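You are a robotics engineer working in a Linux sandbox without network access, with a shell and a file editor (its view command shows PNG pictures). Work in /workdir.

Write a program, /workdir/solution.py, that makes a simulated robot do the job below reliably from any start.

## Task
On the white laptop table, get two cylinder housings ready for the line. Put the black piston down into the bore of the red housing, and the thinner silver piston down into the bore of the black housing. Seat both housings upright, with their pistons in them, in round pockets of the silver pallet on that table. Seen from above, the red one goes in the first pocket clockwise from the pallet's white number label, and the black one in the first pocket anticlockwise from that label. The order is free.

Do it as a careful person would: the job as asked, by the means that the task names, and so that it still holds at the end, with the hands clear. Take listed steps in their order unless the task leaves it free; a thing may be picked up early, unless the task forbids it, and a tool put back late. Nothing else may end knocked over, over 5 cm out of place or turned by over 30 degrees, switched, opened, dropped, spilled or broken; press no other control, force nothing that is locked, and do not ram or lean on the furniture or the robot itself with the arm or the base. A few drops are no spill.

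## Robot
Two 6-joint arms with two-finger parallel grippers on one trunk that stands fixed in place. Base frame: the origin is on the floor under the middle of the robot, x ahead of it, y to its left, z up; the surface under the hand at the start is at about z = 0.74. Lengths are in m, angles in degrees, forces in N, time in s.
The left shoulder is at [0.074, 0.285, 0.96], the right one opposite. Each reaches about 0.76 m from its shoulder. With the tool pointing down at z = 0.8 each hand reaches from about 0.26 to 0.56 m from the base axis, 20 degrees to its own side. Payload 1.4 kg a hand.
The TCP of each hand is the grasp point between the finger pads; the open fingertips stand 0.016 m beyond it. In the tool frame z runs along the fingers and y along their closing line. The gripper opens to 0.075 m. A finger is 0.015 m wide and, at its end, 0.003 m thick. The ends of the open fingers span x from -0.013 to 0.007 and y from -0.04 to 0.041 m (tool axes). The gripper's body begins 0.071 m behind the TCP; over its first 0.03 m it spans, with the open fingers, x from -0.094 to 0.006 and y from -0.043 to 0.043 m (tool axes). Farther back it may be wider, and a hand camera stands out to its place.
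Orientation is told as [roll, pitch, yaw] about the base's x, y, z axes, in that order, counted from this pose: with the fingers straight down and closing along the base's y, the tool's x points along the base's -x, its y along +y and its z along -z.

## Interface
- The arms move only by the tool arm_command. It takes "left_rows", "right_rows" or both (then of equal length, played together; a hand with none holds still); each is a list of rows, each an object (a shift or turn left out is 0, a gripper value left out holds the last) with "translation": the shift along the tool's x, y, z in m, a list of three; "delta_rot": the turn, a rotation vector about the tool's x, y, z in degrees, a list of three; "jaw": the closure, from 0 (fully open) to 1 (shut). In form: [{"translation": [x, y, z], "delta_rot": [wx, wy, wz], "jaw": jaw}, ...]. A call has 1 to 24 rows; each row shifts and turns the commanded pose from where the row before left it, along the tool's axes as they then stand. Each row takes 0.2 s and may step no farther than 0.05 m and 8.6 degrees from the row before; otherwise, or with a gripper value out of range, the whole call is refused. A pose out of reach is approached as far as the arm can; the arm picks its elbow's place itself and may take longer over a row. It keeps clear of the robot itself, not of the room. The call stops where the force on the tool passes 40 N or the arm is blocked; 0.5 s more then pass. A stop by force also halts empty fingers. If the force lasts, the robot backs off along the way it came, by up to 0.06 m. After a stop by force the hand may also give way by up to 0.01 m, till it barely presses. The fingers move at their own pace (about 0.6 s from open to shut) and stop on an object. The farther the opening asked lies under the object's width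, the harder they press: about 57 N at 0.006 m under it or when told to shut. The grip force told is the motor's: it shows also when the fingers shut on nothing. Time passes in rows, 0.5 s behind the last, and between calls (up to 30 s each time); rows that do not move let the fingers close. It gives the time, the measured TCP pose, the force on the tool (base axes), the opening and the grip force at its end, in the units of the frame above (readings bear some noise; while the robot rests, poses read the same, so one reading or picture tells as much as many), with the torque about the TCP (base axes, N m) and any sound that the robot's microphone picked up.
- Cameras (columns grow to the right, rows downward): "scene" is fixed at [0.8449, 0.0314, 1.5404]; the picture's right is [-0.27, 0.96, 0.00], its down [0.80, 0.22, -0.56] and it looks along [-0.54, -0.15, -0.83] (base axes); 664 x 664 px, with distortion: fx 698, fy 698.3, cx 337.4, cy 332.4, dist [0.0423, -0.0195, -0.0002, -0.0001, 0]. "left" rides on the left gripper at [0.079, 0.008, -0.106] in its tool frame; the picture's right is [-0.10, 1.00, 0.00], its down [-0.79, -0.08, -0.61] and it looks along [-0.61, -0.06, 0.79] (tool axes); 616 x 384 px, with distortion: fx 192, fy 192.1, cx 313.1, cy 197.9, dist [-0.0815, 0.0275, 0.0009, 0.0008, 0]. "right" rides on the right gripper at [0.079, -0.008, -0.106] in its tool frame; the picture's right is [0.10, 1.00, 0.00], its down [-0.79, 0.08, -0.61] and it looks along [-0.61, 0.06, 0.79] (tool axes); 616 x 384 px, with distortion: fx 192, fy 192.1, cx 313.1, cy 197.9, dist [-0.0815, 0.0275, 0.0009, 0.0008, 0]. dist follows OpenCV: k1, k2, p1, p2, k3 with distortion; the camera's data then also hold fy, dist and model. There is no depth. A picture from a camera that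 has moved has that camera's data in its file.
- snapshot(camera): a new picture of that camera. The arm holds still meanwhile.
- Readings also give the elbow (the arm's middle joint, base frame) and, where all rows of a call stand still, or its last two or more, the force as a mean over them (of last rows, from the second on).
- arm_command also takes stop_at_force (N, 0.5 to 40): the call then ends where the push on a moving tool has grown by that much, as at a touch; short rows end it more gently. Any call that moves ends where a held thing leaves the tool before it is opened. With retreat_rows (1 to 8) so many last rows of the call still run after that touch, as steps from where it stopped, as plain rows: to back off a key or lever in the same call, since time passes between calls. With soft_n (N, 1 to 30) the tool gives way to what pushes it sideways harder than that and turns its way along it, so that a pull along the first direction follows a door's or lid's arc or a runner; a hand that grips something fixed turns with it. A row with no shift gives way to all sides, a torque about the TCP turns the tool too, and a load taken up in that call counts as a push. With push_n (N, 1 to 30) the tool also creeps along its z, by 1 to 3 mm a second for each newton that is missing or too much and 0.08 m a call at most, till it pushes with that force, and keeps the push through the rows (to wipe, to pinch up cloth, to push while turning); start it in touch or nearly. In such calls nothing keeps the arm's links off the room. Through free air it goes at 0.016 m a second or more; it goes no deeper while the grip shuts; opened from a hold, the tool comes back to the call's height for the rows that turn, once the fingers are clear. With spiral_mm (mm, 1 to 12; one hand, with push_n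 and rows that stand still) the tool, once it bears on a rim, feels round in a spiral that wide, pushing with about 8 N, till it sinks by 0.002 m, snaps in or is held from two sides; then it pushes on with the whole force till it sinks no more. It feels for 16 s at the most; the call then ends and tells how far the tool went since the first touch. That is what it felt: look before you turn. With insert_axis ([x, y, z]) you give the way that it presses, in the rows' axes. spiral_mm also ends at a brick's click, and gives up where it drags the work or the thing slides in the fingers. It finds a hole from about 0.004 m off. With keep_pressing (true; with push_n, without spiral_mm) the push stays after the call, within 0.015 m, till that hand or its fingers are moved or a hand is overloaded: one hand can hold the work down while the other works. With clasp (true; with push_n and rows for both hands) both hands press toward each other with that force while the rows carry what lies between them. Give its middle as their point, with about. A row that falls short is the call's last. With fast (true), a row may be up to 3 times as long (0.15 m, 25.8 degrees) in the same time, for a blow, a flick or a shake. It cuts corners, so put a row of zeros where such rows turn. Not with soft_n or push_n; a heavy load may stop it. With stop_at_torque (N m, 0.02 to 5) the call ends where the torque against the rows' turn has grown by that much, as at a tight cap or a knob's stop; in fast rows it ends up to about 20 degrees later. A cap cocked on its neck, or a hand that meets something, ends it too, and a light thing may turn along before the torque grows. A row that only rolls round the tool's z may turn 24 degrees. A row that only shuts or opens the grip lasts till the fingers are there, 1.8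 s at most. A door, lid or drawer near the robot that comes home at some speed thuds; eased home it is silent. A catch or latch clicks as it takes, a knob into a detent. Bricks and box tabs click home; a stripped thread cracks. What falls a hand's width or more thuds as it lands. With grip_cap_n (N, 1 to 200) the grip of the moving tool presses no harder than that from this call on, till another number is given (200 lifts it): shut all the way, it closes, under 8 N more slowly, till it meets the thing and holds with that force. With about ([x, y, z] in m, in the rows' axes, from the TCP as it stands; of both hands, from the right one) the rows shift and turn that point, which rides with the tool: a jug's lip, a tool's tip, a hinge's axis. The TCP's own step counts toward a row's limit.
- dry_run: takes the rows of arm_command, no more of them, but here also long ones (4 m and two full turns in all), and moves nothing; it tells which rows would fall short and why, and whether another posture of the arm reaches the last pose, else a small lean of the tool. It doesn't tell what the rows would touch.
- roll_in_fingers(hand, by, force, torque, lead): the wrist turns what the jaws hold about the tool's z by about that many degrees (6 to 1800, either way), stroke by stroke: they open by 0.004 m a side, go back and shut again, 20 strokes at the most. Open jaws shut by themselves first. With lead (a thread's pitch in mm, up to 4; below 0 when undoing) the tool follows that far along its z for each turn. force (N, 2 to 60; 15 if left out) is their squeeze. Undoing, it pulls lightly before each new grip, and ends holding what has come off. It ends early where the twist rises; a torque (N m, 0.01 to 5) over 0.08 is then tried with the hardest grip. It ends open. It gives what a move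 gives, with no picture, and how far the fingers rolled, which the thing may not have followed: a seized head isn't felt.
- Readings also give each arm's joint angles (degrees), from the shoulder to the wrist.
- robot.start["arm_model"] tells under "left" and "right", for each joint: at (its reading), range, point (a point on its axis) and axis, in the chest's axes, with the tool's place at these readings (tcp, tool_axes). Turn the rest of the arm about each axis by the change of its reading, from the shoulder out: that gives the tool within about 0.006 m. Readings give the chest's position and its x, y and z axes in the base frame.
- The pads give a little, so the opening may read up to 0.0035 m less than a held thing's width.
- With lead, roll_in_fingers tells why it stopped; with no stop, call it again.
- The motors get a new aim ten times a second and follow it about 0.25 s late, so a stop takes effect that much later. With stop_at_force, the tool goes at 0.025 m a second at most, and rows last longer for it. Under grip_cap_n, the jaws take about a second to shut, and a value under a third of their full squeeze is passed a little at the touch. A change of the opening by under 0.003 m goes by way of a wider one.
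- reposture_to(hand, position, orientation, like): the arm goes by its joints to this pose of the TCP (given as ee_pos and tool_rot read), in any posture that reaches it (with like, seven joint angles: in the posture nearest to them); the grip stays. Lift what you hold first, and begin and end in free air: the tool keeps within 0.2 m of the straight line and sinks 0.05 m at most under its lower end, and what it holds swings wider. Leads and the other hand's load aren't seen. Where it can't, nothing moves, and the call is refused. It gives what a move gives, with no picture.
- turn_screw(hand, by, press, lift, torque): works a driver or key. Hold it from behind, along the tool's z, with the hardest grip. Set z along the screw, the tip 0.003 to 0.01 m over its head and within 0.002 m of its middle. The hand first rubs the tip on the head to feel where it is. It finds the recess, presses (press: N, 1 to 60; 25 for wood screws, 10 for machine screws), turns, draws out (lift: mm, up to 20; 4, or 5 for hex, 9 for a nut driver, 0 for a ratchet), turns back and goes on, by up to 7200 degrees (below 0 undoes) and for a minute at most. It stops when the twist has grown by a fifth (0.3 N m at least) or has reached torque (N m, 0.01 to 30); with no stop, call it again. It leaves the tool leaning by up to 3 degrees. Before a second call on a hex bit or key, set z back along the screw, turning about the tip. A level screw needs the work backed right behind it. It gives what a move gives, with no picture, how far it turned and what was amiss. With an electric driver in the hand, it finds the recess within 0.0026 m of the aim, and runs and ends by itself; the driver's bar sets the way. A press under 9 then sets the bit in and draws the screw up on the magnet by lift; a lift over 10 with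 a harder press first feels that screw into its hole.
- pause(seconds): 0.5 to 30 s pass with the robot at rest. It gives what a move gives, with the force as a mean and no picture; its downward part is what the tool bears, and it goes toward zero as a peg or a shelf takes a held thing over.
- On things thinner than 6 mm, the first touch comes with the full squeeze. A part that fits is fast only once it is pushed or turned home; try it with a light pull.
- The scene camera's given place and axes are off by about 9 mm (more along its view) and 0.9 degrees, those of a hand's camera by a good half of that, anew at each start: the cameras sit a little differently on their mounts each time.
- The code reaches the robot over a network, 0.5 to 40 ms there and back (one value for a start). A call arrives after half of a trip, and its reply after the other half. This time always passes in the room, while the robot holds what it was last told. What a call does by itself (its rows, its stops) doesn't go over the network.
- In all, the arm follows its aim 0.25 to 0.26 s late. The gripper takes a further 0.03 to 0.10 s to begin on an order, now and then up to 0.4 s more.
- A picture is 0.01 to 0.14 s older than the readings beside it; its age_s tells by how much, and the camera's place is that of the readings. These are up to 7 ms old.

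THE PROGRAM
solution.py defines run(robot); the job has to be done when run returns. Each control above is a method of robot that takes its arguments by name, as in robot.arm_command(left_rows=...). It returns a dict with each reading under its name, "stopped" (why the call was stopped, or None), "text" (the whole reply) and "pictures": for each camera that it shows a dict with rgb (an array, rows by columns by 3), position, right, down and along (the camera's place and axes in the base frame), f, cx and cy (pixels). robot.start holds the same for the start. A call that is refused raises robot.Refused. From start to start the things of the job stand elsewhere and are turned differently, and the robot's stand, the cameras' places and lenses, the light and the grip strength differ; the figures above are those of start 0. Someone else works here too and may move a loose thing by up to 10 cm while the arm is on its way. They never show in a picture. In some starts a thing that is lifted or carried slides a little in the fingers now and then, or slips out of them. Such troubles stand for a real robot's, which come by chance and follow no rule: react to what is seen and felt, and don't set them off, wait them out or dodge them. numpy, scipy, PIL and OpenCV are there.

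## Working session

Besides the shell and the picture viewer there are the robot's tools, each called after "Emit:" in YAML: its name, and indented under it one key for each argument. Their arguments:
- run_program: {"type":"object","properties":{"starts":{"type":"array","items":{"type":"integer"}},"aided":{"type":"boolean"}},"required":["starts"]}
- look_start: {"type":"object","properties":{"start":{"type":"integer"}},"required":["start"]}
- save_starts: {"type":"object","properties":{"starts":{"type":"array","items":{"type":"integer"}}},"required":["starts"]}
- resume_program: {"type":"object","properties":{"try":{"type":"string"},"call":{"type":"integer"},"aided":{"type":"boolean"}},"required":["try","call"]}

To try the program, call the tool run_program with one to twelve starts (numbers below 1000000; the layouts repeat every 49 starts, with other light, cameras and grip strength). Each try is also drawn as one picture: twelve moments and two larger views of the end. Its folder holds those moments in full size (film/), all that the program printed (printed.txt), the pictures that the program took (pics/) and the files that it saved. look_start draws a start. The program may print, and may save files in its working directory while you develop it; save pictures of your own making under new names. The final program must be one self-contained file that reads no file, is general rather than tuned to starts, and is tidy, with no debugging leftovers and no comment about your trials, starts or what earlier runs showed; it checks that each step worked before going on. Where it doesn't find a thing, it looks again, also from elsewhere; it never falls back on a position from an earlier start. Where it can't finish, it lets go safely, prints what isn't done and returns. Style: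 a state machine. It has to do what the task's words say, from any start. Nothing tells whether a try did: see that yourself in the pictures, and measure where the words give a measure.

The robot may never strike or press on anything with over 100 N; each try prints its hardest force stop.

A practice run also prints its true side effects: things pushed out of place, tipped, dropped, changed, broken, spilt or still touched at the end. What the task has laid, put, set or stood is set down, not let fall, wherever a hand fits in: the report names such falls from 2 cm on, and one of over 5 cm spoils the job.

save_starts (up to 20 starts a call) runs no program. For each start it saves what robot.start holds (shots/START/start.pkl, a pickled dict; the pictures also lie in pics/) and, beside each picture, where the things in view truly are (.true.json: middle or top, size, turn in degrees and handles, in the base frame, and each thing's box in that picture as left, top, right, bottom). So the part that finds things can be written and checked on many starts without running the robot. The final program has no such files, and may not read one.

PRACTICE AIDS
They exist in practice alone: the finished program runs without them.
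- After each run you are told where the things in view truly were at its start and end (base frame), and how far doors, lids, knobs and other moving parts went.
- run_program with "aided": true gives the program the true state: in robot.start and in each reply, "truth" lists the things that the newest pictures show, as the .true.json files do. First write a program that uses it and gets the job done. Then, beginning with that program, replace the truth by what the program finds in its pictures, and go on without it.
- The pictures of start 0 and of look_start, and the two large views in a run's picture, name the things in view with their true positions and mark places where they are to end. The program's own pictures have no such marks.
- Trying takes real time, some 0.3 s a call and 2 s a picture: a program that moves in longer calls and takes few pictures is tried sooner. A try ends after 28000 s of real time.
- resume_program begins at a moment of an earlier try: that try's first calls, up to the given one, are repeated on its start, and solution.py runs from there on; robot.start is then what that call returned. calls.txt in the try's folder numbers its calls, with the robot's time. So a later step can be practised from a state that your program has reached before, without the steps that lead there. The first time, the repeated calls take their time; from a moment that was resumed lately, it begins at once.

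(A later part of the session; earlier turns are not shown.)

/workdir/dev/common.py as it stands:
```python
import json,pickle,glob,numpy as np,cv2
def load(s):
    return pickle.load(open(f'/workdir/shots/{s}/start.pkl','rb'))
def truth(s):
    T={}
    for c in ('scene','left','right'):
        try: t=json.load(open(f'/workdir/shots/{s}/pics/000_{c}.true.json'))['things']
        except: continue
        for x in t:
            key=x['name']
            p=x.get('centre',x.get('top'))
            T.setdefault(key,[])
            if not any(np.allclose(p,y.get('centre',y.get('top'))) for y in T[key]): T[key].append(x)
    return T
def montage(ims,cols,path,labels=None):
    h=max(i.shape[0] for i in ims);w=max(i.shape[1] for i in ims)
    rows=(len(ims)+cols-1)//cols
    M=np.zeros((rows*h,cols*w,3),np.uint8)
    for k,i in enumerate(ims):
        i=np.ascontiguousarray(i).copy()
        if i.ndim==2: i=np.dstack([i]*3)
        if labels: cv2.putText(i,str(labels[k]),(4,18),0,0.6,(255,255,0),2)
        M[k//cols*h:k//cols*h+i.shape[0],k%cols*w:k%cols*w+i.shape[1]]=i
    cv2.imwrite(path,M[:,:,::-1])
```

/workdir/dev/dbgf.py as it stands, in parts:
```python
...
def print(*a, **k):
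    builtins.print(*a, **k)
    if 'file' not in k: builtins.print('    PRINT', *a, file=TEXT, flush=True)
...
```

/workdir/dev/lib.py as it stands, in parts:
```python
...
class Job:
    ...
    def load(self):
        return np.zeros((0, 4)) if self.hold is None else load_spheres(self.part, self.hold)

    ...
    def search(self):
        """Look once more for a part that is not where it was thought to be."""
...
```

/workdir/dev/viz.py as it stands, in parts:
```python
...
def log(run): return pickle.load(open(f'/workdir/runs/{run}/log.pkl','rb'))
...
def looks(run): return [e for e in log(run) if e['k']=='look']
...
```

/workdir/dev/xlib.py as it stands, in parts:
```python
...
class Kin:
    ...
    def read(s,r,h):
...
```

View /tmp/a.png

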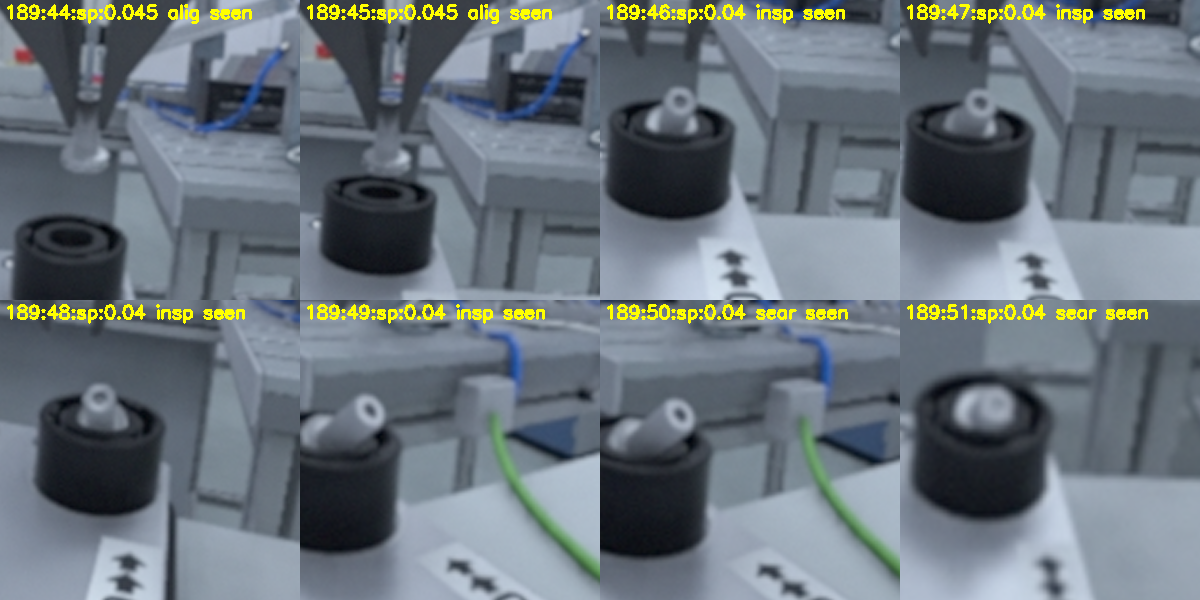

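```bash
cd /workdir/dev; cat q9.py; cat dbg.py | head -150
```

```text
import glob,re,numpy as np
rows=[]
for p in sorted(glob.glob('/workdir/runs/0[23][0-9]_*/log.txt')):
    run=p.split('/')[-2]
    if int(run[:3])<23 or run[:3] in('025','026','029'): continue
    B=re.split(r'\n(?= *[\d.]+ c\d+ )',open(p).read())
    st=[b.split()[2] for b in B]
    for i,b in enumerate(B):
        if st[i]=='slide' and 'piston' in b.split('\n')[0]:
            P=lambda b:[np.array(m.split(),float) for m in re.findall(r'pressed to \[([^\]]*)\]',b)]
            land=P(B[i-1])[-1];s=P(b);ins=-4+np.clip(land[2],-3,0)
            mv=re.search(r'pallet True moved \[([^\]]*)\]','\n'.join(B[i+1:i+12]))
            mv=np.hypot(*np.array(mv[1].split(),float)[:2]) if mv else -1
            rows.append((run,b.split()[3],land,s,s[-2][2]<ins,st[i+1],mv,st[i+2]))
print(len(rows),'sunk before home',sum(r[4] for r in rows))
print('landing heights',np.histogram([r[2][2] for r in rows],[-20,-4,-3,-2,-1,0,1,2,3])[0])
for r in rows:
    if not r[4] or r[2][2]<-2.5: print(r[0],r[1],'land',r[2][[0,2]],' '.join(str(x[[0,2]]) for x in r[3]),r[4],r[5],'%.1f'%r[6])
# ---- debugging tail
import pickle, time
np.set_printoptions(precision=1, suppress=True, linewidth=200)
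LOG, TEXT, CUR = [], open('log.txt', 'w'), dict(t=0, truth=None, job=None, state='')
def say(*a): print(*a, file=TEXT, flush=True)
import builtins
def print(*a, **k):
    builtins.print(*a, **k)
    if 'file' not in k: builtins.print('    PRINT', *a, file=TEXT, flush=True)
def truth_of(p):
    ts = CUR['truth'] or []
    get = lambda n: [t for t in ts if t['name'].startswith(n)]
    c = get({'black housing': 'small-bore housing', 'black piston': 'large piston', 'silver piston': 'small piston'}.get(str(p), 'large-bore housing'))
    k = get('fourth pocket' if p in (RED_HOUSING, BLACK_PISTON) else 'second pocket')
    if not c or not k: return ''
    t = min(c, key=lambda t: length(np.subtract(t['centre'], k[0]['top'])))
    return f"TRUE {(np.subtract(t['centre'], k[0]['top']) / MM).round()} t{t['tilt']}"
def keep(view, kind, **more):
    J = CUR['job']
    LOG.append(dict(k='look', n=sum(e['k'] == 'look' for e in LOG), kind=kind, state=CUR['state'], part=str(J.part), rgb=view.rgb.astype(np.uint8), t=CUR['t'],
                    view={k: x for k, x in vars(view).items() if k not in ('rgb', 'light', 'smoothed')}, parts={str(p): x for p, x in J.world.parts.items()},
                    laptop=J.world.laptop.angle, pallet=J.world.pallet, cell=J.world.cell, hold=J.hold, truth=CUR['truth'], placed=[str(p) for p in J.world.placed], **more))
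    say('    look', LOG[-1]['n'], kind)
class Spy:
    def __init__(s, robot): s.r = robot; s.start = robot.start; s.Refused = robot.Refused; s.calls = 0
    def __getattr__(s, name):
        def call(**k):
            r = getattr(s.r, name)(**k); s.calls += 1
            CUR['t'] = r.get('time_s', CUR['t']); CUR['truth'] = r.get('truth', CUR['truth']); CUR['reply'] = r
            if name == 'reposture_to' and CUR['state'] != 'survey': say('    anchored', r['stopped'])
            if name == 'arm_command':
                side = 'left' if 'left_rows' in k else 'right'
                LOG.append(dict(k='cmd', call=s.calls, state=CUR['state'], rows=len(k[side + '_rows']), t=CUR['t'], f=r[side + '_contact_force'], pos=r[side + '_ee_pos'], w=r[side + '_width']))
                if r['stopped'] or 'out of reach' in r['text'] or 'sound' in r['text']: say('    STOP/SOUND', r['stopped'], [l for l in r['text'].split('\n') if 'reach' in l or 'sound' in l], r[side + '_contact_force'])
            return r
        return call
def wrap(cls, name, after=None, before=None):
    f = getattr(cls, name)
    def g(self, *a, **k):
        b = before and before(self, *a, **k)
        r = f(self, *a, **k)
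        if after: after(r, b, self, *a, **k)
        return r
    g.__name__ = name; setattr(cls, name, g)
wrap(Arm, 'look', lambda v, b, A: keep(v, A.side, read=A.read, width=A.width, mount=A.mount, offsets=A.offsets, tool=A.tool, doubt=A.doubt.copy(), shoulder=A.shoulder))
wrap(Job, 'scene_view', lambda v, b, J: keep(v, 'scene'))
def state_before(J, name):
    if name == 'land': say(f'    finger height {finger_height(J.hold)/MM:.1f}')
    CUR['state'] = name; say(f"{CUR['t']:6.1f} c{J.robot.calls} {name} {J.part} {J.arm.side[0]} w{J.arm.width/MM:.1f} q{(J.arm.read/DEG).round()} cpu{time.process_time():.0f}")
    if name == 'approach':
        T = J.grasp.tool(J.part, J.world.parts[J.part]); ax = J.world.parts[J.part][:3, 2]
        say(f'    grasp cost {J.grasp.cost:.1f} lean {lean_of(ax@T[:3,:3])/DEG:.0f} skew {np.arcsin(ax@T[:3,1])/DEG:.0f} far {(J.grasp.stops[0]-J.grasp.stops[2])[:3,3]/MM} at {J.world.parts[J.part][:3,3]/MM} tilt {tilt_of(J.world.parts[J.part])/DEG:.0f}')
    if name == 'grip': say('    grasp error (tool)', (J.arm.tool[:3, 3] - J.grasp.tool(J.part, J.world.parts[J.part])[:3, 3]) @ J.arm.tool[:3, :3] / MM)
    if name == 'land': say(f'    slide cost {J.step.cost:.1f} tilt {J.step.tilt/DEG:.0f} off', off(J), 'droop', J.arm.droop / DEG)
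def off(J):
    u = heading(J.step.plane); return np.array([u, np.cross(Z, u), Z]) @ ((J.arm.tool @ J.hold)[:3, 3] - J.planner.entry(J.part)) / MM
for n in 'survey choose calibrate find_pallet search examine approach grip lift carry align land slide inspect put_aside tip_lid sight_lid swing_lid recover give_up finish'.split():
    wrap(Job, n, before=functools.partial(state_before, name=n))
wrap(Job, 'press', lambda r, b, J, *a: say('    pressed to', off(J), CUR['reply'][J.arm.side + '_contact_force']))
def travelled(r, b, A, postures, pace, frozen=(), in_air=True):
    e = length((tool_pose(A.base, postures[-1]) - A.tool)[:3, 3]) / MM
    LOG.append(dict(k='travel', state=CUR['state'], in_air=in_air, short=e, res=postures[-1] - A.joints, q=A.read, droop=A.droop))
    if in_air and e > 8: say(f'    short by {e:.0f}', (postures[-1] - A.joints) / DEG)
wrap(Arm, 'travel', travelled)
wrap(Arm, 'nudge', None, lambda A, *a: say('    before nudge', off(CUR['job'])))
wrap(Arm, 'find_mount', lambda r, b, A, v: say('    mount', r, A.mount[:3, 3] / MM))
wrap(Arm, 'correct', lambda r, b, A, v, fit, truth, known, noise: say(f'    correct sup {fit.support:.2f} ev {fit.evidence:.0f} dev', (twist_between(fit.pose, truth) * np.r_[[1e3] * 3, [57.3] * 3])[known], 'offs', A.offsets * np.r_[[57.3] * 6, 1e3, 1e3]))
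wrap(Observer, 'pallet', lambda r, b, O, *a: say('    pallet', r, 'moved', (twist_between(b, O.world.pallet) * np.r_[[1e3] * 3, [57.3] * 3])[[0, 1, 5]]), lambda O, *a: O.world.pallet)
wrap(Observer, 'part', lambda r, b, O, v, p, *a, **k: say('    part', r, 'moved', (O.world.parts[p][:3, 3] - b[:3, 3]) / MM, f'tilt {tilt_of(O.world.parts[p])/DEG:.0f}'), lambda O, v, p, *a, **k: O.world.parts[p])
wrap(Observer, 'hold', lambda r, b, O, v, p, h: say('    hold', r[:3, 3] / MM, f'lean {lean_of(r[:3,2])/DEG:.1f} change', (r[:3, 3] - h[:3, 3]) / MM, f'{(lean_of(r[:3,2])-lean_of(h[:3,2]))/DEG:.1f}', 'KEPT' if r is h else '', f'est {((O.arm.tool@r@frame(.5*p.height*Z))[:3,3]-O.world.seat(O.world.housing_for.get(p,p))[:3,3])/MM} t{tilt_of(O.arm.tool@r)/DEG:.0f}' if CUR['state'] == 'align' else '', truth_of(p) if CUR['state'] == 'align' else ''))
wrap(Observer, 'seating', lambda r, b, O, v, p: say(f'    seating {r[0]:.2f}', truth_of(p)))
wrap(Observer, 'housing', lambda r, b, O, v, p, *a: say('    housing', r, (O.world.parts[p][:3, 3] - O.world.seat(p)[:3, 3]) / MM, f'tilt {tilt_of(O.world.parts[p])/DEG:.1f}'))
wrap(Observer, 'piston_seated', lambda r, b, O, v, p: say('    piston', r, CUR['shift'], truth_of(p)))
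def spy_fn(name, after):
    f = globals()[name]
    def g(*a, **k):
        r = f(*a, **k); after(r, *a, **k); return r
    globals()[name] = g
spy_fn('best_shift', lambda r, v, sh, g, s: isinstance(sh, RodEnd) and CUR.update(shift=((r[0][:3, 3] - g[:3, 3]) / MM, round(float(r[1]), 1))))
spy_fn('fit_part', lambda r, v, p, g, *a, **k: CUR['state'] not in ('survey', 'search') and say(f'      fit {p} x{len(g)}', r and f'merit {r.merit:.2f} sup {r.support:.2f} seen {r.seen:.2f} ev {r.evidence:.0f} z {r.pose[2,3]/MM:.1f} tilt {tilt_of(r.pose)/DEG:.1f}'))
spy_fn('search_part', lambda r, v, p, c, h, fl, *a: r and r.merit > .5 and say(f'      search {p} floor {fl:.3f} merit {r.merit:.2f} sup {r.support:.2f}', r.pose[:3, 3] / MM, round(tilt_of(r.pose) / DEG)))
wrap(Observer, 'laptop', lambda r, b, O, v: say('    laptop moved', (twist_between(b, O.world.cell) * np.r_[[1e3] * 3, [57.3] * 3])[[0, 1, 5]]), lambda O, v: O.world.cell)
spy_fn('discover', lambda r, v, W, p, *a: say('    discover', p, r, r and W.parts[p][:3, 3] / MM, r and round(tilt_of(W.parts[p]) / DEG)))
spy_fn('search_pallet', lambda r, *a: say(f'    search_pallet {r.support:.2f}', r.pose[:3, 3] / MM, round(bearing(r.pose[:3, 0]) / DEG)))
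def true_lid():
    return [(t['name'], t.get('now'), t.get('centre'), t.get('yaw')) for t in CUR['truth'] or [] if t['name'].startswith('laptop') and 'key' not in t['name']]
wrap(Observer, 'lid', lambda r, b, O, v: say('    lid', r, round(O.world.laptop.angle / DEG, 1), 'cell moved', (twist_between(b, O.world.cell) * np.r_[[1e3] * 3, [57.3] * 3])[[0, 1, 5]], true_lid()[:1]), lambda O, v: O.world.cell)
wrap(Stroke, 'angle', lambda r, b, S, c, t: say(f'    stroke angle {r/DEG:.1f}', CUR['reply'][CUR['job'].arm.side + '_contact_force'], 'off', (carry(inverse(c @ Laptop(r).lid) @ t, S.on_tool) - S.on_lid) / MM))
def run(robot):
    J = CUR['job'] = Job(Spy(robot))
    try: J.run()
    except Exception:
        import traceback; say(traceback.format_exc()); raise
    finally: pickle.dump(LOG, open('log.pkl', 'wb'))
```

```bash
cd /workdir/dev; cat src/50_find.py; sed -n '/^class Part/,/^PARTS/p' src/30_shapes.py
```

```text
# ---------------------------------------------------------------- finding things

def level_picture(view, image, centre, half, step, z):
    """The picture as it would look from straight above for things at height z, and what of it shows."""
    offsets = span(half, step)
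    places = np.stack(np.broadcast_arrays(centre[0] + offsets, centre[1] + offsets[:, None], z), -1)
    pixels = view.project(places)
    return sample(image, pixels), view.shows(pixels, 1), places


def match_pattern(level, places, pattern, yaw_step):
    """The level pose at which a square pattern, turned about its middle, best matches a level picture."""
    middle, matches = len(pattern) // 2, []
    for yaw in np.arange(0, 360, yaw_step):
        turning = cv2.getRotationMatrix2D((middle, middle), -float(yaw), 1)
        scores = cv2.matchTemplate(level, cv2.warpAffine(pattern, turning, pattern.shape[:2]), cv2.TM_CCORR)
        _, score, _, (column, row) = cv2.minMaxLoc(scores)
        matches.append((score, yaw, row + middle, column + middle))
    _, yaw, row, column = max(matches)
    return frame(places[row, column], turn(yaw * DEG * Z))


def fine_detail(image):
    return np.clip(image - cv2.medianBlur(cv2.medianBlur(image, 5), 5), -0.12, 0.12)


def pallet_pattern(step):
    x, y = np.meshgrid(*[span(0.09, step / 3)] * 2)
    pocket = np.hypot(np.abs(x) - Pallet.pocket[0], np.abs(y) - Pallet.pocket[1]) - 21 * MM
    shade = -0.35 * np.exp(np.minimum(pocket, 0) / (3 * MM)) * (pocket < 0)
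    shade -= 0.4 * (np.hypot(np.abs(x) - 11 * MM, np.abs(y) - 72.5 * MM) < 4 * MM) + 0.8 * (np.hypot(x, y) < 3 * MM)
    across, along = np.abs(x - 48.7 * MM), np.abs(y - 2 * MM)
    shade += 0.35 * ((across < 7.7 * MM) & (along < 25 * MM)) - 0.8 * ((across < 3 * MM) & (along < 21 * MM))
    shade = cv2.blur(shade.astype(np.float32), (3, 3))[::3, ::3]
    return cv2.GaussianBlur(fine_detail(np.ascontiguousarray(shade)), (0, 0), 0.7)


def search_pallet(view, centre, half, z=Pallet.top_z):
    """Fit of the pallet's pockets, screws and label where they match best within `half` of a place."""
    step = 2 * MM
    grey = cv2.GaussianBlur(view.rgb @ GREY, (0, 0), 0.6)
    level, shown, places = level_picture(view, grey, centre, half + 0.09, step, z)
    guess = match_pattern(fine_detail(np.log(level + 15)) * shown, places, pallet_pattern(step), 4)
    pose = fit_outline(view, Pallet, guess, [0.02] * 3 + [0.1] * 3, reach=6).pose
    pose = max((pose, pose @ frame(rotation=turn(np.pi * Z))), key=lambda pose: lettering(view, pose))
    return fit_outline(view, Pallet, pose, [0.01] * 3 + [0.05] * 3, reach=2.5)


def lettering(view, pose):
    """How much the brightness changes along the line on which this pose of the pallet has its label."""
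    pixels = view.project(carry(pose, grid(48.7 * MM + span(2 * MM, MM), 2 * MM + span(20 * MM, MM), [0])))
    grey = sample(view.rgb @ GREY, pixels)[view.shows(pixels)]
    return np.std(np.log(grey + 15)) if len(grey) > 20 else 0.1


def search_cell(view):
    """Fit of the laptop, the paper and the table's edges, starting from the green lead and the dark laptop."""
    step, half = 5 * MM, 0.4
    level, shown, places = level_picture(view, np.log(view.rgb + 10), 0.35 * X, 0.45 + half, step, TABLE_Z + 8 * MM)
    green = cv2.GaussianBlur((level @ np.float32([-0.5, 1, -0.5]) - 0.15).clip(0, 0.3), (0, 0), 1)
    detail = np.tanh(3 * (level @ GREY - cv2.GaussianBlur(level @ GREY, (0, 0), 4)))
    middle = int(round(half / step))
    lead, laptop = np.zeros((2, 2 * middle + 1, 2 * middle + 1), np.float32)
    drawn = [np.int32(np.round((points - Cell.work_middle[:2]) / step + middle)) for points in (Cell.lead, Cell.laptop)]
    cv2.polylines(lead, drawn[:1], False, 30.0, 2)
    cv2.fillConvexPoly(laptop, drawn[1], -1.0)
    pattern = np.dstack([lead, laptop - cv2.GaussianBlur(laptop, (0, 0), 4)])
    guess = match_pattern(np.dstack([green, detail]) * shown[..., None], places, pattern, 2)
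    guesses = [levelled(guess @ frame(rotation=turn(yaw * Z)) @ frame(-Cell.work_middle), TABLE_Z)
               for yaw in span(3 * DEG, DEG)]
    shifts = grid(span(0.024, 2 * MM), span(0.024, 2 * MM), span(0.012, 0.012))
    starts = [best_shift(view, Cell, guess, shifts)[0] for guess in guesses]
    spread = [0.008] * 3 + [0.7 * DEG] * 3
    fits = [fit_outline(view, Cell, start, spread, reach=reach) for start in starts for reach in (3, 7)]
    return max(fits, key=lambda fit: fit.support)


def striking_places(view, part, centre, half, floor):
    """Places where something of the part's colour and size stands out from its surroundings, best first."""
    step, around = 2 * MM, part.radius + 16 * MM
    image = cv2.GaussianBlur(view.rgb, (0, 0), 0.6)
    level, shown, places = level_picture(view, image, centre, half + around, step, floor + 10 * MM)
    background = cv2.medianBlur(level.astype(np.uint8), 2 * int(around / step) + 5)
    change = np.log((level + 15) / (background + np.float32(15))) * shown[..., None]
    red, green, dark = change[..., 0] - change[..., 1], change[..., 1] - change[..., 2], -change.max(-1)
    if part.shiny:
        other = np.uint8((red > 0.2) | (green > 0.15) | (dark > 1.0) | ~shown)
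        other = cv2.morphologyEx(other, cv2.MORPH_OPEN, np.ones((2, 2), np.uint8))
        other = cv2.dilate(other, np.ones((5, 5), np.uint8))
        signal = 5 * np.abs(change @ GREY).clip(0, 0.2) * (1 - other)
    else:
        signal = (red if part.colour == "red" else dark).clip(0, 1)
    score = cv2.GaussianBlur(signal, (0, 0), 0.5 * part.radius / step)
    peaks = (score == cv2.dilate(score, np.ones((9, 9), np.uint8))) & (score > 0.1) & shown
    return places[peaks][np.argsort(-score[peaks])]


def painted(view, part, pose):
    """The pixels in and around a part's outline, and the shade that the part would give each."""
    faces = [(shade, view.project(carry(pose, corners)).clip(-20, view.size + 20))
             for shade, corners in part.faces(carry(inverse(pose), view.eye))]
    corners, margin = np.vstack([corners for _, corners in faces]), np.clip(3 * MM * view.scale(pose[:3, 3]), 2.5, 12)
    low = np.floor(corners.min(0) - margin - 1)
    columns, rows = np.ceil(corners.max(0) + margin + 1 - low).astype(int).tolist()
    canvas = np.zeros((4 * rows, 4 * columns, 2), np.float32)
    for shade, corners in faces:
        cv2.fillConvexPoly(canvas, cv2.convexHull(np.int32(4 * (corners - low) + 2)), (shade, 1))
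    canvas = cv2.resize(canvas, (columns, rows), interpolation=cv2.INTER_AREA)
    shades, covered = cv2.split(cv2.GaussianBlur(canvas, (0, 0), 0.7))
    pixels = low + np.dstack(np.meshgrid(np.arange(columns), np.arange(rows)))
    used = (cv2.distanceTransform(np.uint8(covered < 0.5), cv2.DIST_L2, 3) <= margin) & view.shows(pixels, 1)
    return pixels[used], shades[used]


def likeness(view, part, pose):
    """How well the picture's brightness and redness agree with those of the part at this pose, up to 1."""
    pixels, shades = painted(view, part, pose)
    if len(pixels) < 20:
        return 0.0
    seen = np.log(sample(view.rgb, pixels) + 10) @ np.c_[GREY, X - Y]
    expected = np.outer(shades, (1, -1.1) if part.colour == "red" else (1, 0))
    trend = np.c_[np.ones(len(pixels)), (pixels - pixels.mean(0)) * part.shiny]
    seen, expected = (values - trend @ np.linalg.lstsq(trend, values, rcond=None)[0] for values in (seen, expected))
    return 2 * np.sum(seen * expected) / max(np.sum(seen ** 2 + expected ** 2), 1e-9)


def fit_part(view, part, guesses, half, tilt=2 * DEG, rise=4 * MM):
    """The best fit of a part within `half` of any of these poses."""
    starts = []
    for guess in guesses:
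        steps = span(half, max(half / 16, 1 / view.scale(guess[:3, 3])))
        starts.append(best_shift(view, part, guess, grid(steps, steps, [0])))
    by_edges = [pose for pose, _ in sorted(starts, key=lambda start: -start[1])]
    by_shades = sorted(by_edges[6:], key=lambda pose: -likeness(view, part, pose))
    spread = [5 * MM, 5 * MM, rise, tilt, tilt, tilt]
    fits = [fit_outline(view, part, pose, spread, reach=2.5) for pose in by_edges[:6] + by_shades[:3]]
    for fit in fits:
        fit.merit = min(1, fit.seen / 0.6) * (likeness(view, part, fit.pose) + fit.support) / part.clarity
    return max(fits, key=lambda fit: fit.merit)


def fit_resting(view, part, places, half, floor):
    """The part near any of these places: upright, unless it fits clearly better lying or leaning."""
    axes = part.resting_axes()
    upright = fit_part(view, part, [part.resting(place, axes[0], floor) for place in places], half)
    places = [part.middle(upright.pose), *places[:3]]
    poses = [part.resting(place, axis, floor) for place in places for axis in axes[1:]]
    other = fit_part(view, part, poses, min(half, 12 * MM), 8 * DEG)
    other.merit -= 0.06 if part.colour in ("red", "black") else 0.15
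    return max(upright, other, key=lambda fit: fit.merit)


def end_for_end(part, pose):
    return pose @ frame(part.height * Z, turn(np.pi * X))


def right_way_up(view, part, pose):
    """A housing's pose or the same turned end for end, as the end that shows tells; None if neither end shows."""
    facing, averted = sorted((pose, end_for_end(part, pose)),
                             key=lambda end: angle_between(end[:3, 2], view.eye - part.middle(end)))
    face = np.vstack([ring(size * MM, part.height, 2 * size, 0)[:, :3] for size in range(2, 17, 2)])
    pixels = view.project(carry(facing, face))
    slant = angle_between(facing[:3, 2], view.eye - carry(facing, part.height * Z))
    if view.shows(pixels).mean() < 0.7 or slant > 68 * DEG:
        return None
    relief = np.std(np.log(sample(view.smoothed(tuple(part.channel)), pixels)[view.shows(pixels)] + 10))
    return facing if relief > 0.13 else averted


def search_part(view, part, centre, half, floor, possible):
    """The best fit of a part on a floor within `half` of a place, among places that `possible` allows, or None."""
    places = list(itertools.islice(filter(possible, striking_places(view, part, centre, half, floor)), 40))
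    return fit_resting(part.undisturbed(view, centre), part, places, 16 * MM, floor) if places else None
```

```bash
cd /workdir/dev; cat > q10.py <<'EOF'
import glob,re,numpy as np
rows=[]
for p in sorted(glob.glob('/workdir/runs/0[23][0-9]_*/log.txt')):
    run=p.split('/')[-2]
    if int(run[:3])<21 or run[:3] in('025','026','029'): continue
    B=re.split(r'\n(?= *[\d.]+ c\d+ )',open(p).read())
    st=[b.split()[2] for b in B]
    for i,b in enumerate(B):
        if st[i]=='slide' and 'piston' in b.split('\n')[0] and i+1<len(B):
            P=lambda b:[np.array(m.split(),float) for m in re.findall(r'pressed to \[([^\]]*)\]',b)]
            land=P(B[i-1])[-1];s=P(b);ins=-4+np.clip(land[2],-3,0)
            tilt=int(re.search(r'tilt (-?\d+)',B[i-1])[1])
            tr=re.search(r'piston (True|False).*TRUE \[([^\]]*)\] t(\d+)',B[i+1])
            rows.append((run,b.split()[3],tilt,land,s,ins,st[i+1],tr and (float(tr[2].split()[2]),int(tr[3]))))
print(len(rows))
from collections import Counter
print(Counter(r[2] for r in rows))
for r in rows:
    bad=r[7] and (r[7][0]>17)
    if r[6]=='inspect' and (r[2]<0 or bad or r[4][-1][2]>r[5]-1 or r[4][-1][2]>r[4][-2][2]+1.5): print(r[0],r[1],r[2],'land',r[3][[0,2]],' '.join(str(x[[0,2]]) for x in r[4]),'ins %.1f'%r[5],r[7],'BAD' if bad else '')
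EOF
python q10.py; grep -n "class \|def " src/30_shapes.py
```

```text
196
Counter({20: 171, 12: 17, -14: 8})
021_start15 black 20 land [-3.6 -1. ] [ 4.6 -4.5] [ 1.8 -5.1] ins -5.0 (15.0, 0) 
021_start22 black 20 land [-5.5 -1.6] [ 4.9 -6. ] [ 2.4 -5.2] ins -5.6 (15.0, 0) 
021_start47 silver -14 land [ 5.1 -1.7] [ 1.8 -5.2] [-0.4 -3.9] [-3.3 -5.8] ins -5.7 (28.0, 56) BAD
023_start42 silver -14 land [ 7.1 -2. ] [ 0.  -9.4] [ 2.1 -6.8] ins -6.0 (15.0, 0) 
023_start43 silver -14 land [ 5.1 -5.4] [  0.7 -11.7] [  0.4 -10.8] ins -7.0 (15.0, 0) 
023_start45 black 20 land [-6.3 -1.5] [ 4.7 -8.1] [ 2.4 -5.7] ins -5.5 (15.0, 0) 
024_start4 black 20 land [-6.  -0.2] [ 3.2 -8. ] [-0.2 -6.2] ins -4.2 (15.0, 0) 
027_start154 silver -14 land [ 8.6 -0.9] [ 1.7 -8.3] [ 2.2 -8.5] ins -4.9 (15.0, 0) 
028_start168 black 20 land [-6.8 -2.4] [ 4.4 -7.3] [ 0.7 -7.2] ins -6.4 (15.0, 0) 
028_start170 black 20 land [-2.9  0.4] [ 5.4 -8.1] [ 3.1 -6.5] ins -4.0 (15.0, 0) 
030_start164 black 20 land [-5.5 -1.6] [ 7.2 -8. ] [ 1.9 -6.5] ins -5.6 (15.0, 0) 
030_start17 silver -14 land [ 4.7 -5.2] [  0.5 -10.4] [-0.2 -8.8] ins -7.0 (15.0, 0) 
031_start201 black 20 land [-6.6 -2.9] [  4.7 -10.2] [ 3.1 -8.2] ins -6.9 (15.0, 0) 
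031_start42 silver -14 land [ 6.5 -0.2] [ 0.4 -8. ] [ 2.8 -6.9] ins -4.2 (15.0, 0) 
032_start176 black 20 land [-6.1 -2.3] [ 4.5 -7.1] [ 1.8 -6.9] ins -6.3 (15.0, 0) 
033_start189 silver -14 land [ 8.2 -1.6] [-0.6 -8.4] [ 5.1 -2.5] ins -5.6 (28.0, 47) BAD
3:class Shape:
11:class Turned(Shape):
21:    def __str__(self):
25:    def shiny(self):
29:    def channel(self):
33:    def faint(self):
37:    def clarity(self):
42:    def bleed(self):
46:    def sunk(self):
52:    def aloft(self):
57:    def perched(self):
62:    def undisturbed(self, view, place):
67:    def radius(self):
71:    def height(self):
75:    def grip_point(self):
79:    def grip_width(self):
83:    def lying_tilt(self):
87:    def middle(self, pose):
90:    def lowest(self, pose):
96:    def resting(self, place, axis, floor):
101:    def resting_axes(self):
107:    def outline(self, eye):
128:    def faces(self, eye):
140:    def covers(self, points, eye):
151:    def hide(self, view, pose):
169:class RodEnd(Shape):
174:    def outline(self, eye):
183:class Cell(Shape):
197:    def outline(cls, eye):
208:class Screen(Shape):
215:    def outline(cls, eye):
220:class Laptop(Shape):
228:    def lid(self):
231:    def outline(self, eye):
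244:class Pallet(Shape):
259:    def outline(cls, eye):
264:class Fingers(Shape):
272:    def placed(self, points, side):
275:    def outline(self, eye):
286:    def hide(self, view, tool):
```

```bash
cd /workdir/dev; sed -n 1,182p src/30_shapes.py; awk '/^ *[0-9.]+ c[0-9]+/{t=$1} t>=480&&t<=800' ../runs/033_start189/log.txt | grep -v "correct\|discover.*False\|search silver piston [rl] " | cut -c1-200 | head -120
```

```text
# ---------------------------------------------------------------- the things and their outlines

class Shape:
    """Something with an outline, and how its edges show."""
    channel = GREY              # the mix of colours in which they show best
    faint = 6.0                 # a step in brightness that is only half believed
    bleed = 0.0                 # pixels by which they seem to lie toward their bright side


@dataclass(frozen=True)
class Turned(Shape):
    """A turned part: cylinders (radius, foot, top) stacked on its z axis, and rings on its top face."""
    colour: str
    kind: str
    cylinders: tuple
    rings: tuple                # (radius, sign)
    shades: tuple               # of its sides, its ends and what lies in each ring, against the surroundings
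    foot_sign: int = 1          # of the edges under its cylinders
    tilts: tuple = (22,)        # in degrees, at which it may lean on something

    def __str__(self):
        return f"{self.colour} {self.kind}"

    @property
    def shiny(self):
        return self.colour == "silver"

    @property
    def channel(self):
        return Y.astype(np.float32) if self.colour == "red" else GREY

    @property
    def faint(self):
        return 3.0 if self.shiny else 6.0

    @property
    def clarity(self):
        """What its edges and shades usually score where it truly is."""
        return {"bright": 1.1, "silver": 1.3 if self.kind == "piston" else 1.1}.get(self.colour, 1.55)

    @property
    def bleed(self):
        return 0.35 if self.colour == "red" else 0.0

    @property
    def sunk(self):
        """A housing as it shows when a pocket may hide its foot."""
        (radius, _, top), *others = self.cylinders
        return self if others else replace(self, cylinders=((radius, Pallet.pocket_depth + MM, top),))

    @property
    def aloft(self):
        """The part as it shows in the hand, where a shiny one has no shadow at its foot."""
        return replace(self, foot_sign=0) if self.shiny else self

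    @property
    def perched(self):
        """A piston as it shows on top of its housing: it may lean far, and a shiny one is bright against the black."""
        shape = replace(self, tilts=(15, 35, 55, 75))
        return replace(shape, colour="bright", rings=(), shades=(1.0, 1.0)) if self.shiny else shape

    def undisturbed(self, view, place):
        """The view in which to seek it near a place: the faint silver piston is outshone by any dark thing."""
        return view.without_dark(10 * MM * view.scale(place)) if self == SILVER_PISTON else view

    @property
    def radius(self):
        return self.cylinders[0][0]

    @property
    def height(self):
        return self.cylinders[-1][2]

    @property
    def grip_point(self):
        return (self.height - (10 * MM if self.kind == "housing" else 3 * MM)) * Z

    @property
    def grip_width(self):
        return 2 * self.cylinders[-1][0]

    @property
    def lying_tilt(self):
        (radius, _, disc_top), (top_radius, _, top) = self.cylinders[0], self.cylinders[-1]
        return 90 * DEG + np.arctan2(radius - top_radius, top - disc_top)

    def middle(self, pose):
        return carry(pose, 0.5 * self.height * Z)

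    def lowest(self, pose):
        """Height of its lowest point."""
        rise = pose[2, 2]
        spread = np.sqrt(max(1 - rise ** 2, 0))
        return pose[2, 3] + min(z * rise - radius * spread for radius, *ends in self.cylinders for z in ends)

    def resting(self, place, axis, floor):
        """Its pose with the middle over a place, the axis as given and the lowest point on a floor."""
        pose = frame(np.array([*place[:2], 0]) - 0.5 * self.height * axis, upright_to(axis))
        return shifted(pose, (floor - self.lowest(pose)) * Z)

    def resting_axes(self):
        """The ways it can come to rest: upright, on its side, or leaning on something."""
        tilts = [(0, 1), (self.lying_tilt, 16)] + [(tilt * DEG, 8 if tilt < 30 else 14) for tilt in self.tilts]
        return [np.sin(tilt) * heading(2 * np.pi * k / count) + np.cos(tilt) * Z
                for tilt, count in tilts for k in range(count)]

    def outline(self, eye):
        edges, distance = [], max(length(eye[:2]), 1e-6)
        for radius, foot, top in self.cylinders:
            for z, beyond in ((foot, eye[2] < foot), (top, eye[2] > top)):
                circle = ring(radius, z, int(12 + 1500 * radius), self.foot_sign if z == foot else 1)
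                crease = beyond & (circle[:, 6:8] @ eye[:2] > radius)
                if self.shiny and z == top:
                    circle[:, 9] = np.where(crease, -1, 0)
                elif z == foot > 0 and not self.shiny:
                    continue
                edges.append(circle if self.shiny else circle[~crease])
            if distance > radius and top - foot > 5 * MM:
                for side in (-1, 1):
                    out = heading(np.arctan2(eye[1], eye[0]) + side * np.arccos(radius / distance))
                    count = int(600 * (top - foot) * distance / length(eye)) + 1
                    edges.append(line(radius * out + foot * Z, radius * out + top * Z, count, out, int(not self.shiny)))
        edges += [ring(radius, self.height, int(8 + 1500 * radius), sign) for radius, sign in self.rings]
        edges = np.vstack(edges)
        edges[:, 9] *= -1 if self.colour == "bright" else 1
        return edges[~self.covers(edges[:, :3], eye)]

    def faces(self, eye):
        """The shade and the corners of each face that shows, the farthest first."""
        side, end, *inside = self.shades
        faces = []
        for radius, foot, top in sorted(self.cylinders, reverse=bool(eye[2] > self.cylinders[0][2])):
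            faces.append((side, circles(radius, foot, top)))
            if not foot < eye[2] < top:
                faces.append((end, circles(radius, np.clip(eye[2], foot, top))))
        if eye[2] > self.height:
            faces += [(shade, circles(radius, self.height)) for (radius, _), shade in zip(self.rings, inside)][::-1]
        return faces

    def covers(self, points, eye):
        """Whether the part stands between each point and the eye."""
        rays, covered = eye - points, np.zeros(len(points), bool)
        rise = np.where(np.abs(rays[:, 2]) < 1e-9, 1e-9, rays[:, 2])
        closest = -np.sum(points[:, :2] * rays[:, :2], 1) / np.maximum(length(rays[:, :2]) ** 2, 1e-12)
        for radius, foot, top in self.cylinders:
            ends = np.sort((np.array([[foot + 1e-5], [top - 1e-5]]) - points[:, 2]) / rise, 0).clip(0, 1)
            nearest = points + np.clip(closest, *ends)[:, None] * rays
            covered |= (ends[1] > ends[0]) & (length(nearest[:, :2]) < radius - 0.05 * MM)
        return covered

    def hide(self, view, pose):
        """Mark in a view what the part covers."""
        for radius, *ends in self.cylinders:
            view.hide(carry(pose, circles(radius + MM, *ends)))


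HOUSING_BODY = ((19.9 * MM, 0, 25 * MM),)
BORE_FLOOR = 3 * MM
ROD = (4 * MM, 3 * MM, 24 * MM)
RED_HOUSING = Turned("red", "housing", HOUSING_BODY, ((10.4 * MM, 1), (12.7 * MM, -1)), (-1.0, -1.2, -1.5, -1.2))
BLACK_HOUSING = Turned("black", "housing", HOUSING_BODY, ((8.5 * MM, 1), (11.7 * MM, -1)), (-1.3, -1.9, -2.4, -1.3))
SILVER_HOUSING = Turned("silver", "housing", HOUSING_BODY, ((10.4 * MM, 1), (12.7 * MM, -1)), (-0.2, -0.3, -0.8, 0))
BLACK_PISTON = Turned("black", "piston", ((10 * MM, 0, 3 * MM), ROD), (), (-1.6, -1.6))
SILVER_PISTON = Turned("silver", "piston", ((8 * MM, 0, 3 * MM), ROD), ((2.2 * MM, 1),), (-0.3, 0.03, -0.7))
PARTS = (RED_HOUSING, BLACK_HOUSING, SILVER_HOUSING, BLACK_PISTON, SILVER_PISTON)


@dataclass
class RodEnd(Shape):
    """What shows of a piston that is down in its bore."""
    piston: Turned
    channel, faint = np.float32([0.7, 0.2, 0.1]), 4.0

    def outline(self, eye):
        radius, _, top = ROD
        sign = -1 if self.piston.shiny else 1
        end = ring(radius, top, 20, sign)
        sides = [line(radius * out + top * Z, radius * out + (top - 6 * MM) * Z, 3, out, sign)
                 for out in heading(bearing(eye) + np.array([-90, 90]) * DEG)]
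        return np.vstack([end[end[:, 6:9] @ eye < 0], *sides])


    look 50 right
      search silver piston floor 0.740 merit 0.69 sup 0.31 [633.3  84.5 743.8] 0
      search silver piston floor 0.781 merit 0.56 sup 0.27 [483.4 126.4 791.6] 105
    look 51 right
      search silver piston floor 0.740 merit 0.67 sup 0.38 [630.9  83.4 750. ] 101
    look 52 scene
      search silver piston floor 0.740 merit 0.52 sup 0.46 [546.1 214.4 747.7] 109
    discover silver piston True [522.6 110.4 811.8] 104
 513.3 c184 choose silver piston r w12.1 q[-30. -26.  96.  70.   0.  -0.] cpu259
 535.1 c185 calibrate silver piston l w74.9 q[ 30. -26.  95.  70.  -0.  -0.] cpu268
    look 53 left
    mount True [  81.7    5.7 -104.2]
    search_pallet 0.70 [462.9  82.8 779.6] -39
    look 54 left
    search_pallet 0.69 [467.6 109.2 781.3] -43
    look 55 left
    search_pallet 0.70 [466.  110.7 782.1] -43
 551.4 c194 choose silver piston l w74.9 q[-25.  44.  75.  47.  -2. -36.] cpu271
 551.4 c194 examine silver piston l w74.9 q[-25.  44.  75.  47.  -2. -36.] cpu277
    look 56 left
    pallet True moved [-1.1  0.6  0.2]
      fit bright piston x1 merit 0.54 sup 0.25 seen 1.00 ev 1 z 812.9 tilt 104.1
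      fit bright piston x1 merit 0.44 sup 0.28 seen 1.00 ev 4 z 804.8 tilt 0.3
      fit bright piston x132 merit 0.68 sup 0.31 seen 1.00 ev 6 z 809.5 tilt 101.6
    part False moved [-1.1  0.7  0. ] tilt 104
    look 57 right
      search silver piston floor 0.740 merit 0.56 sup 0.32 [ 526.8 -313.1  747.5] 99
    look 58 right
    look 59 right
      search silver piston floor 0.740 merit 0.64 sup 0.25 [ 527.1 -325.   747.4] 96
    look 60 right
      search silver piston floor 0.740 merit 0.56 sup 0.26 [654.7  87.7 737.2] 0
    look 61 right
      search silver piston floor 0.740 merit 0.53 sup 0.35 [478.2  27.7 743.5] 26
    look 62 right
      search silver piston floor 0.740 merit 0.58 sup 0.26 [630.9 102.8 740.1] 1
    look 63 right
      search silver piston floor 0.740 merit 0.81 sup 0.35 [ 711.1 -368.   739. ] 5
    look 64 right
    look 65 right
    look 66 left
      search silver piston floor 0.781 merit 0.58 sup 0.35 [493.8 207.6 786.9] 99
    discover silver piston True [521.2 129.9 807.2] 41
 682.6 c223 choose silver piston l w74.9 q[-23.  35.  75.  45.   2.  -4.] cpu338
 682.6 c223 approach silver piston l w74.9 q[-23.  35.  75.  45.   2.  -4.] cpu340
    grasp cost 0.3 lean 40 skew -0 far [-35.4 -14.6  46.2] at [521.2 129.9 807.2] tilt 41
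    look 67 left
    pallet True moved [ 0.2 -1.2  0. ]
      fit bright piston x1 merit 0.49 sup 0.19 seen 1.00 ev -1 z 808.1 tilt 46.8
      fit bright piston x1 merit 0.47 sup 0.24 seen 1.00 ev 2 z 801.6 tilt 1.0
      fit bright piston x132 merit 0.78 sup 0.30 seen 1.00 ev 5 z 809.5 tilt 59.7
    part True moved [-20.4 -12.7   1.7] tilt 60
 699.4 c227 choose silver piston l w23.9 q[-34.  21. 121.  -9.  -9.  45.] cpu344
 699.4 c227 approach silver piston l w23.9 q[-34.  21. 121.  -9.  -9.  45.] cpu350
    grasp cost 1.1 lean 40 skew -0 far [-32.1  31.5  39.7] at [500.8 117.2 808.9] tilt 60
    look 68 left
    pallet True moved [1.5 1.  0.1]
      fit silver piston x1 merit 0.38 sup 0.35 seen 1.00 ev 14 z 809.2 tilt 66.3
      fit silver piston x1 merit 0.17 sup 0.24 seen 1.00 ev 4 z 780.7 tilt 0.5
      fit silver piston x48 merit 0.52 sup 0.49 seen 0.54 ev 8 z 788.6 tilt 102.6
    part False moved [1.5 1.  0. ] tilt 60
    look 69 scene
      search silver piston floor 0.740 merit 0.53 sup 0.28 [576.6 115.6 742.7] 21
    discover silver piston True [521.8 111.9 810.4] 101
 726.1 c234 choose silver piston l w23.9 q[ 30. -25.  95.  70.   0.   1.] cpu364
 726.1 c234 examine silver piston l w23.9 q[ 30. -25.  95.  70.   0.   1.] cpu369
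    look 70 left
    pallet True moved [-1.8  0.6 -0. ]
      fit bright piston x1 merit 0.65 sup 0.33 seen 1.00 ev 3 z 809.9 tilt 100.6
      fit bright piston x1 merit 0.49 sup 0.33 seen 1.00 ev 7 z 801.0 tilt 1.8
      fit bright piston x132 merit 0.73 sup 0.40 seen 1.00 ev 6 z 812.5 tilt 108.3
    part True moved [-2.7 10.5 -0. ] tilt 101
    laptop moved [0. 0. 0.]
 749.6 c237 choose silver piston l w23.9 q[-36.  35.  92.  21. -39. -50.] cpu374
 749.6 c237 approach silver piston l w23.9 q[-36.  35.  92.  21. -39. -50.] cpu410
    grasp cost 33.6 lean 119 skew 2 far [-91.8  61.3  85.3] at [519.1 122.4 810.4] tilt 101
    look 71 left
    pallet True moved [-1.1 -1.7 -0.1]
      fit bright piston x1 merit 0.64 sup 0.29 seen 1.00 ev 4 z 811.1 tilt 103.4
      fit bright piston x1 merit 0.59 sup 0.32 seen 1.00 ev 6 z 802.6 tilt 0.3
      fit bright piston x132 merit 0.78 sup 0.39 seen 1.00 ev 11 z 804.0 tilt 99.1
    part True moved [  4.3 -20.4   1. ] tilt 103
 783.5 c241 choose silver piston l w23.9 q[-19.  26.  89.  51.  -9. -40.] cpu413
 783.5 c241 examine silver piston l w23.9 q[-19.  26.  89.  51.  -9. -40.] cpu419
    look 72 left
    pallet True moved [ 1.5  1.6 -0. ]
      fit silver piston x1 merit 0.20 sup 0.50 seen 0.32 ev 3 z 811.0 tilt 106.3
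      fit silver piston x1 merit 0.16 sup 0.36 seen 1.00 ev 15 z 778.1 tilt 0.6
      fit silver piston x48 merit 0.49 sup 0.26 seen 0.89 ev 5 z 792.6 tilt 107.0
    part False moved [1.5 1.6 0. ] tilt 103
    look 73 right
      search silver piston floor 0.740 merit 0.56 sup 0.30 [ 546.  -297.   748.6] 104
```

```bash
cd /workdir/dev; cat > /tmp/v.py <<'EOF'
from viz import *
L=looks('033_start191')
ims=[];lab=[]
for n in (4,5,6,7,8,9):
    e=L[n];ims.append(cv2.resize(e['rgb'][::-1,::-1],None,fx=.9,fy=.9));lab.append(f"{n} {e['state']} {e['t']:.0f}")
montage(ims,3,'/tmp/a.png',lab)
import pickle
for e in pickle.load(open('/workdir/runs/033_start191/log.pkl','rb')):
    if e['k']=='cmd' and 82<e['t']<112: print(e['call'],e['state'],e['rows'],e['t'],e['f'],e['pos'],e['w'])
    if e['k']=='look' and 60<e['t']<260:
        print('   ',e['n'],e['t'],[(t['name'],np.round(t['centre'],4).tolist(),t.get('now')) for t in e['truth'] if t['name'] in('network plug','laptop','laptop lid')])
EOF
PYTHONPATH=.:$PYTHONPATH python /tmp/v.py
```

```text
    4 78.8 [('network plug', [0.309, -0.214, 0.754], None), ('laptop', [0.192, -0.378, 0.752], None), ('laptop lid', [0.323, -0.518, 0.869], 125.1)]
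20 approach 4 82.1 [-3.3, -2.0, 1.9] [0.3926, -0.143, 0.7931] 0.0561
    5 82.1 [('network plug', [0.309, -0.214, 0.754], None), ('laptop', [0.192, -0.378, 0.752], None), ('laptop lid', [0.323, -0.518, 0.869], 125.1)]
22 approach 4 83.6 [-4.2, -2.7, 2.5] [0.4013, -0.133, 0.768] 0.0561
    6 83.6 [('network plug', [0.309, -0.214, 0.754], None), ('laptop', [0.192, -0.378, 0.752], None), ('laptop lid', [0.323, -0.518, 0.869], 125.1)]
24 approach 1 84.4 [3.8, 0.4, -2.6] [0.3955, -0.1323, 0.7662] 0.0561
25 grip 1 85.1 [1.1, 0.1, -0.3] [0.3959, -0.1322, 0.7661] 0.0561
26 grip 1 86.7 [-0.6, -0.5, -0.3] [0.3964, -0.132, 0.7663] 0.0393
27 grip 1 87.9 [-0.1, -0.3, -0.3] [0.3964, -0.132, 0.7663] 0.0389
28 grip 1 88.6 [-0.8, -0.1, -0.6] [0.3964, -0.132, 0.7663] 0.0389
29 lift 3 89.8 [2.6, 2.2, -3.9] [0.3966, -0.1406, 0.7952] 0.0389
30 lift 3 90.9 [0.8, 2.2, -9.0] [0.3882, -0.1489, 0.82] 0.0389
    7 90.9 [('network plug', [0.309, -0.214, 0.754], None), ('laptop', [0.192, -0.378, 0.752], None), ('laptop lid', [0.323, -0.518, 0.868], 125.3)]
32 put_aside 12 94.8 [-7.6, 4.6, -2.8] [0.4253, -0.1945, 0.7906] 0.0389
34 recover 5 97.1 [-1.5, 2.2, -3.5] [0.4229, -0.1904, 0.7938] 0.0389
36 recover 4 99.2 [0.4, 2.8, -4.7] [0.4218, -0.188, 0.7966] 0.0389
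37 recover 4 100.5 [3.0, 0.8, -1.6] [0.4029, -0.1927, 0.8215] 0.0389
39 carry 22 106.5 [-3.4, -4.7, -1.4] [0.4043, 0.1319, 0.8428] 0.0389
40 align 2 107.4 [-8.1, -10.4, 0.1] [0.3981, 0.1322, 0.8347] 0.0389
41 align 2 108.3 [-3.9, -5.0, 0.6] [0.3942, 0.1289, 0.8269] 0.0389
    8 108.3 [('network plug', [0.317, -0.218, 0.754], None)]
43 align 2 110.9 [2.5, 2.7, 1.8] [0.3982, 0.1347, 0.8153] 0.0389
    9 110.9 [('network plug', [0.317, -0.218, 0.754], None)]
    10 122.7 [('network plug', [0.317, -0.218, 0.754], None)]
    11 132.0 []
    12 136.0 []
    13 137.4 []
    14 143.7 []
    15 158.2 [('network plug', [0.317, -0.218, 0.754], None), ('laptop', [0.197, -0.378, 0.752], None), ('laptop lid', [0.327, -0.525, 0.865], 128.0)]
    16 160.9 [('network plug', [0.317, -0.218, 0.754], None), ('laptop', [0.197, -0.378, 0.752], None), ('laptop lid', [0.327, -0.525, 0.865], 128.0)]
    17 162.3 [('network plug', [0.317, -0.218, 0.754], None), ('laptop', [0.197, -0.378, 0.752], None), ('laptop lid', [0.327, -0.525, 0.865], 128.0)]
    18 167.4 [('network plug', [0.317, -0.218, 0.754], None), ('laptop', [0.197, -0.378, 0.752], None), ('laptop lid', [0.327, -0.525, 0.865], 128.0)]
    19 171.1 [('network plug', [0.317, -0.218, 0.754], None)]
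    20 173.6 [('network plug', [0.317, -0.218, 0.754], None)]
    21 187.1 [('network plug', [0.317, -0.218, 0.754], None)]
    22 202.7 [('laptop lid', [0.327, -0.525, 0.865], 128.0), ('network plug', [0.317, -0.218, 0.754], None), ('laptop', [0.197, -0.378, 0.752], None)]
    23 206.8 [('network plug', [0.317, -0.218, 0.754], None), ('laptop lid', [0.327, -0.525, 0.865], 128.0), ('laptop', [0.197, -0.378, 0.752], None)]
    24 212.7 [('network plug', [0.317, -0.218, 0.754], None), ('laptop lid', [0.327, -0.525, 0.865], 128.0), ('laptop', [0.197, -0.378, 0.752], None)]
    25 212.7 [('network plug', [0.317, -0.218, 0.754], None), ('laptop lid', [0.327, -0.525, 0.865], 128.0), ('laptop', [0.197, -0.378, 0.752], None)]
    26 223.3 [('laptop lid', [0.327, -0.525, 0.865], 128.0), ('network plug', [0.317, -0.218, 0.754], None), ('laptop', [0.197, -0.378, 0.752], None)]
    27 234.1 [('laptop lid', [0.327, -0.525, 0.865], 128.0), ('network plug', [0.317, -0.218, 0.754], None), ('laptop', [0.197, -0.378, 0.752], None)]
    28 237.3 [('laptop lid', [0.327, -0.525, 0.865], 128.0), ('network plug', [0.317, -0.218, 0.754], None), ('laptop', [0.197, -0.378, 0.752], None)]
    29 238.9 [('laptop lid', [0.327, -0.525, 0.865], 128.0), ('network plug', [0.317, -0.218, 0.754], None), ('laptop', [0.197, -0.378, 0.752], None)]
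    30 244.3 [('laptop lid', [0.327, -0.525, 0.865], 128.0), ('network plug', [0.317, -0.218, 0.754], None), ('laptop', [0.197, -0.378, 0.752], None)]
    31 254.2 [('network plug', [0.317, -0.218, 0.754], None)]
    32 257.0 [('network plug', [0.317, -0.218, 0.754], None)]
```

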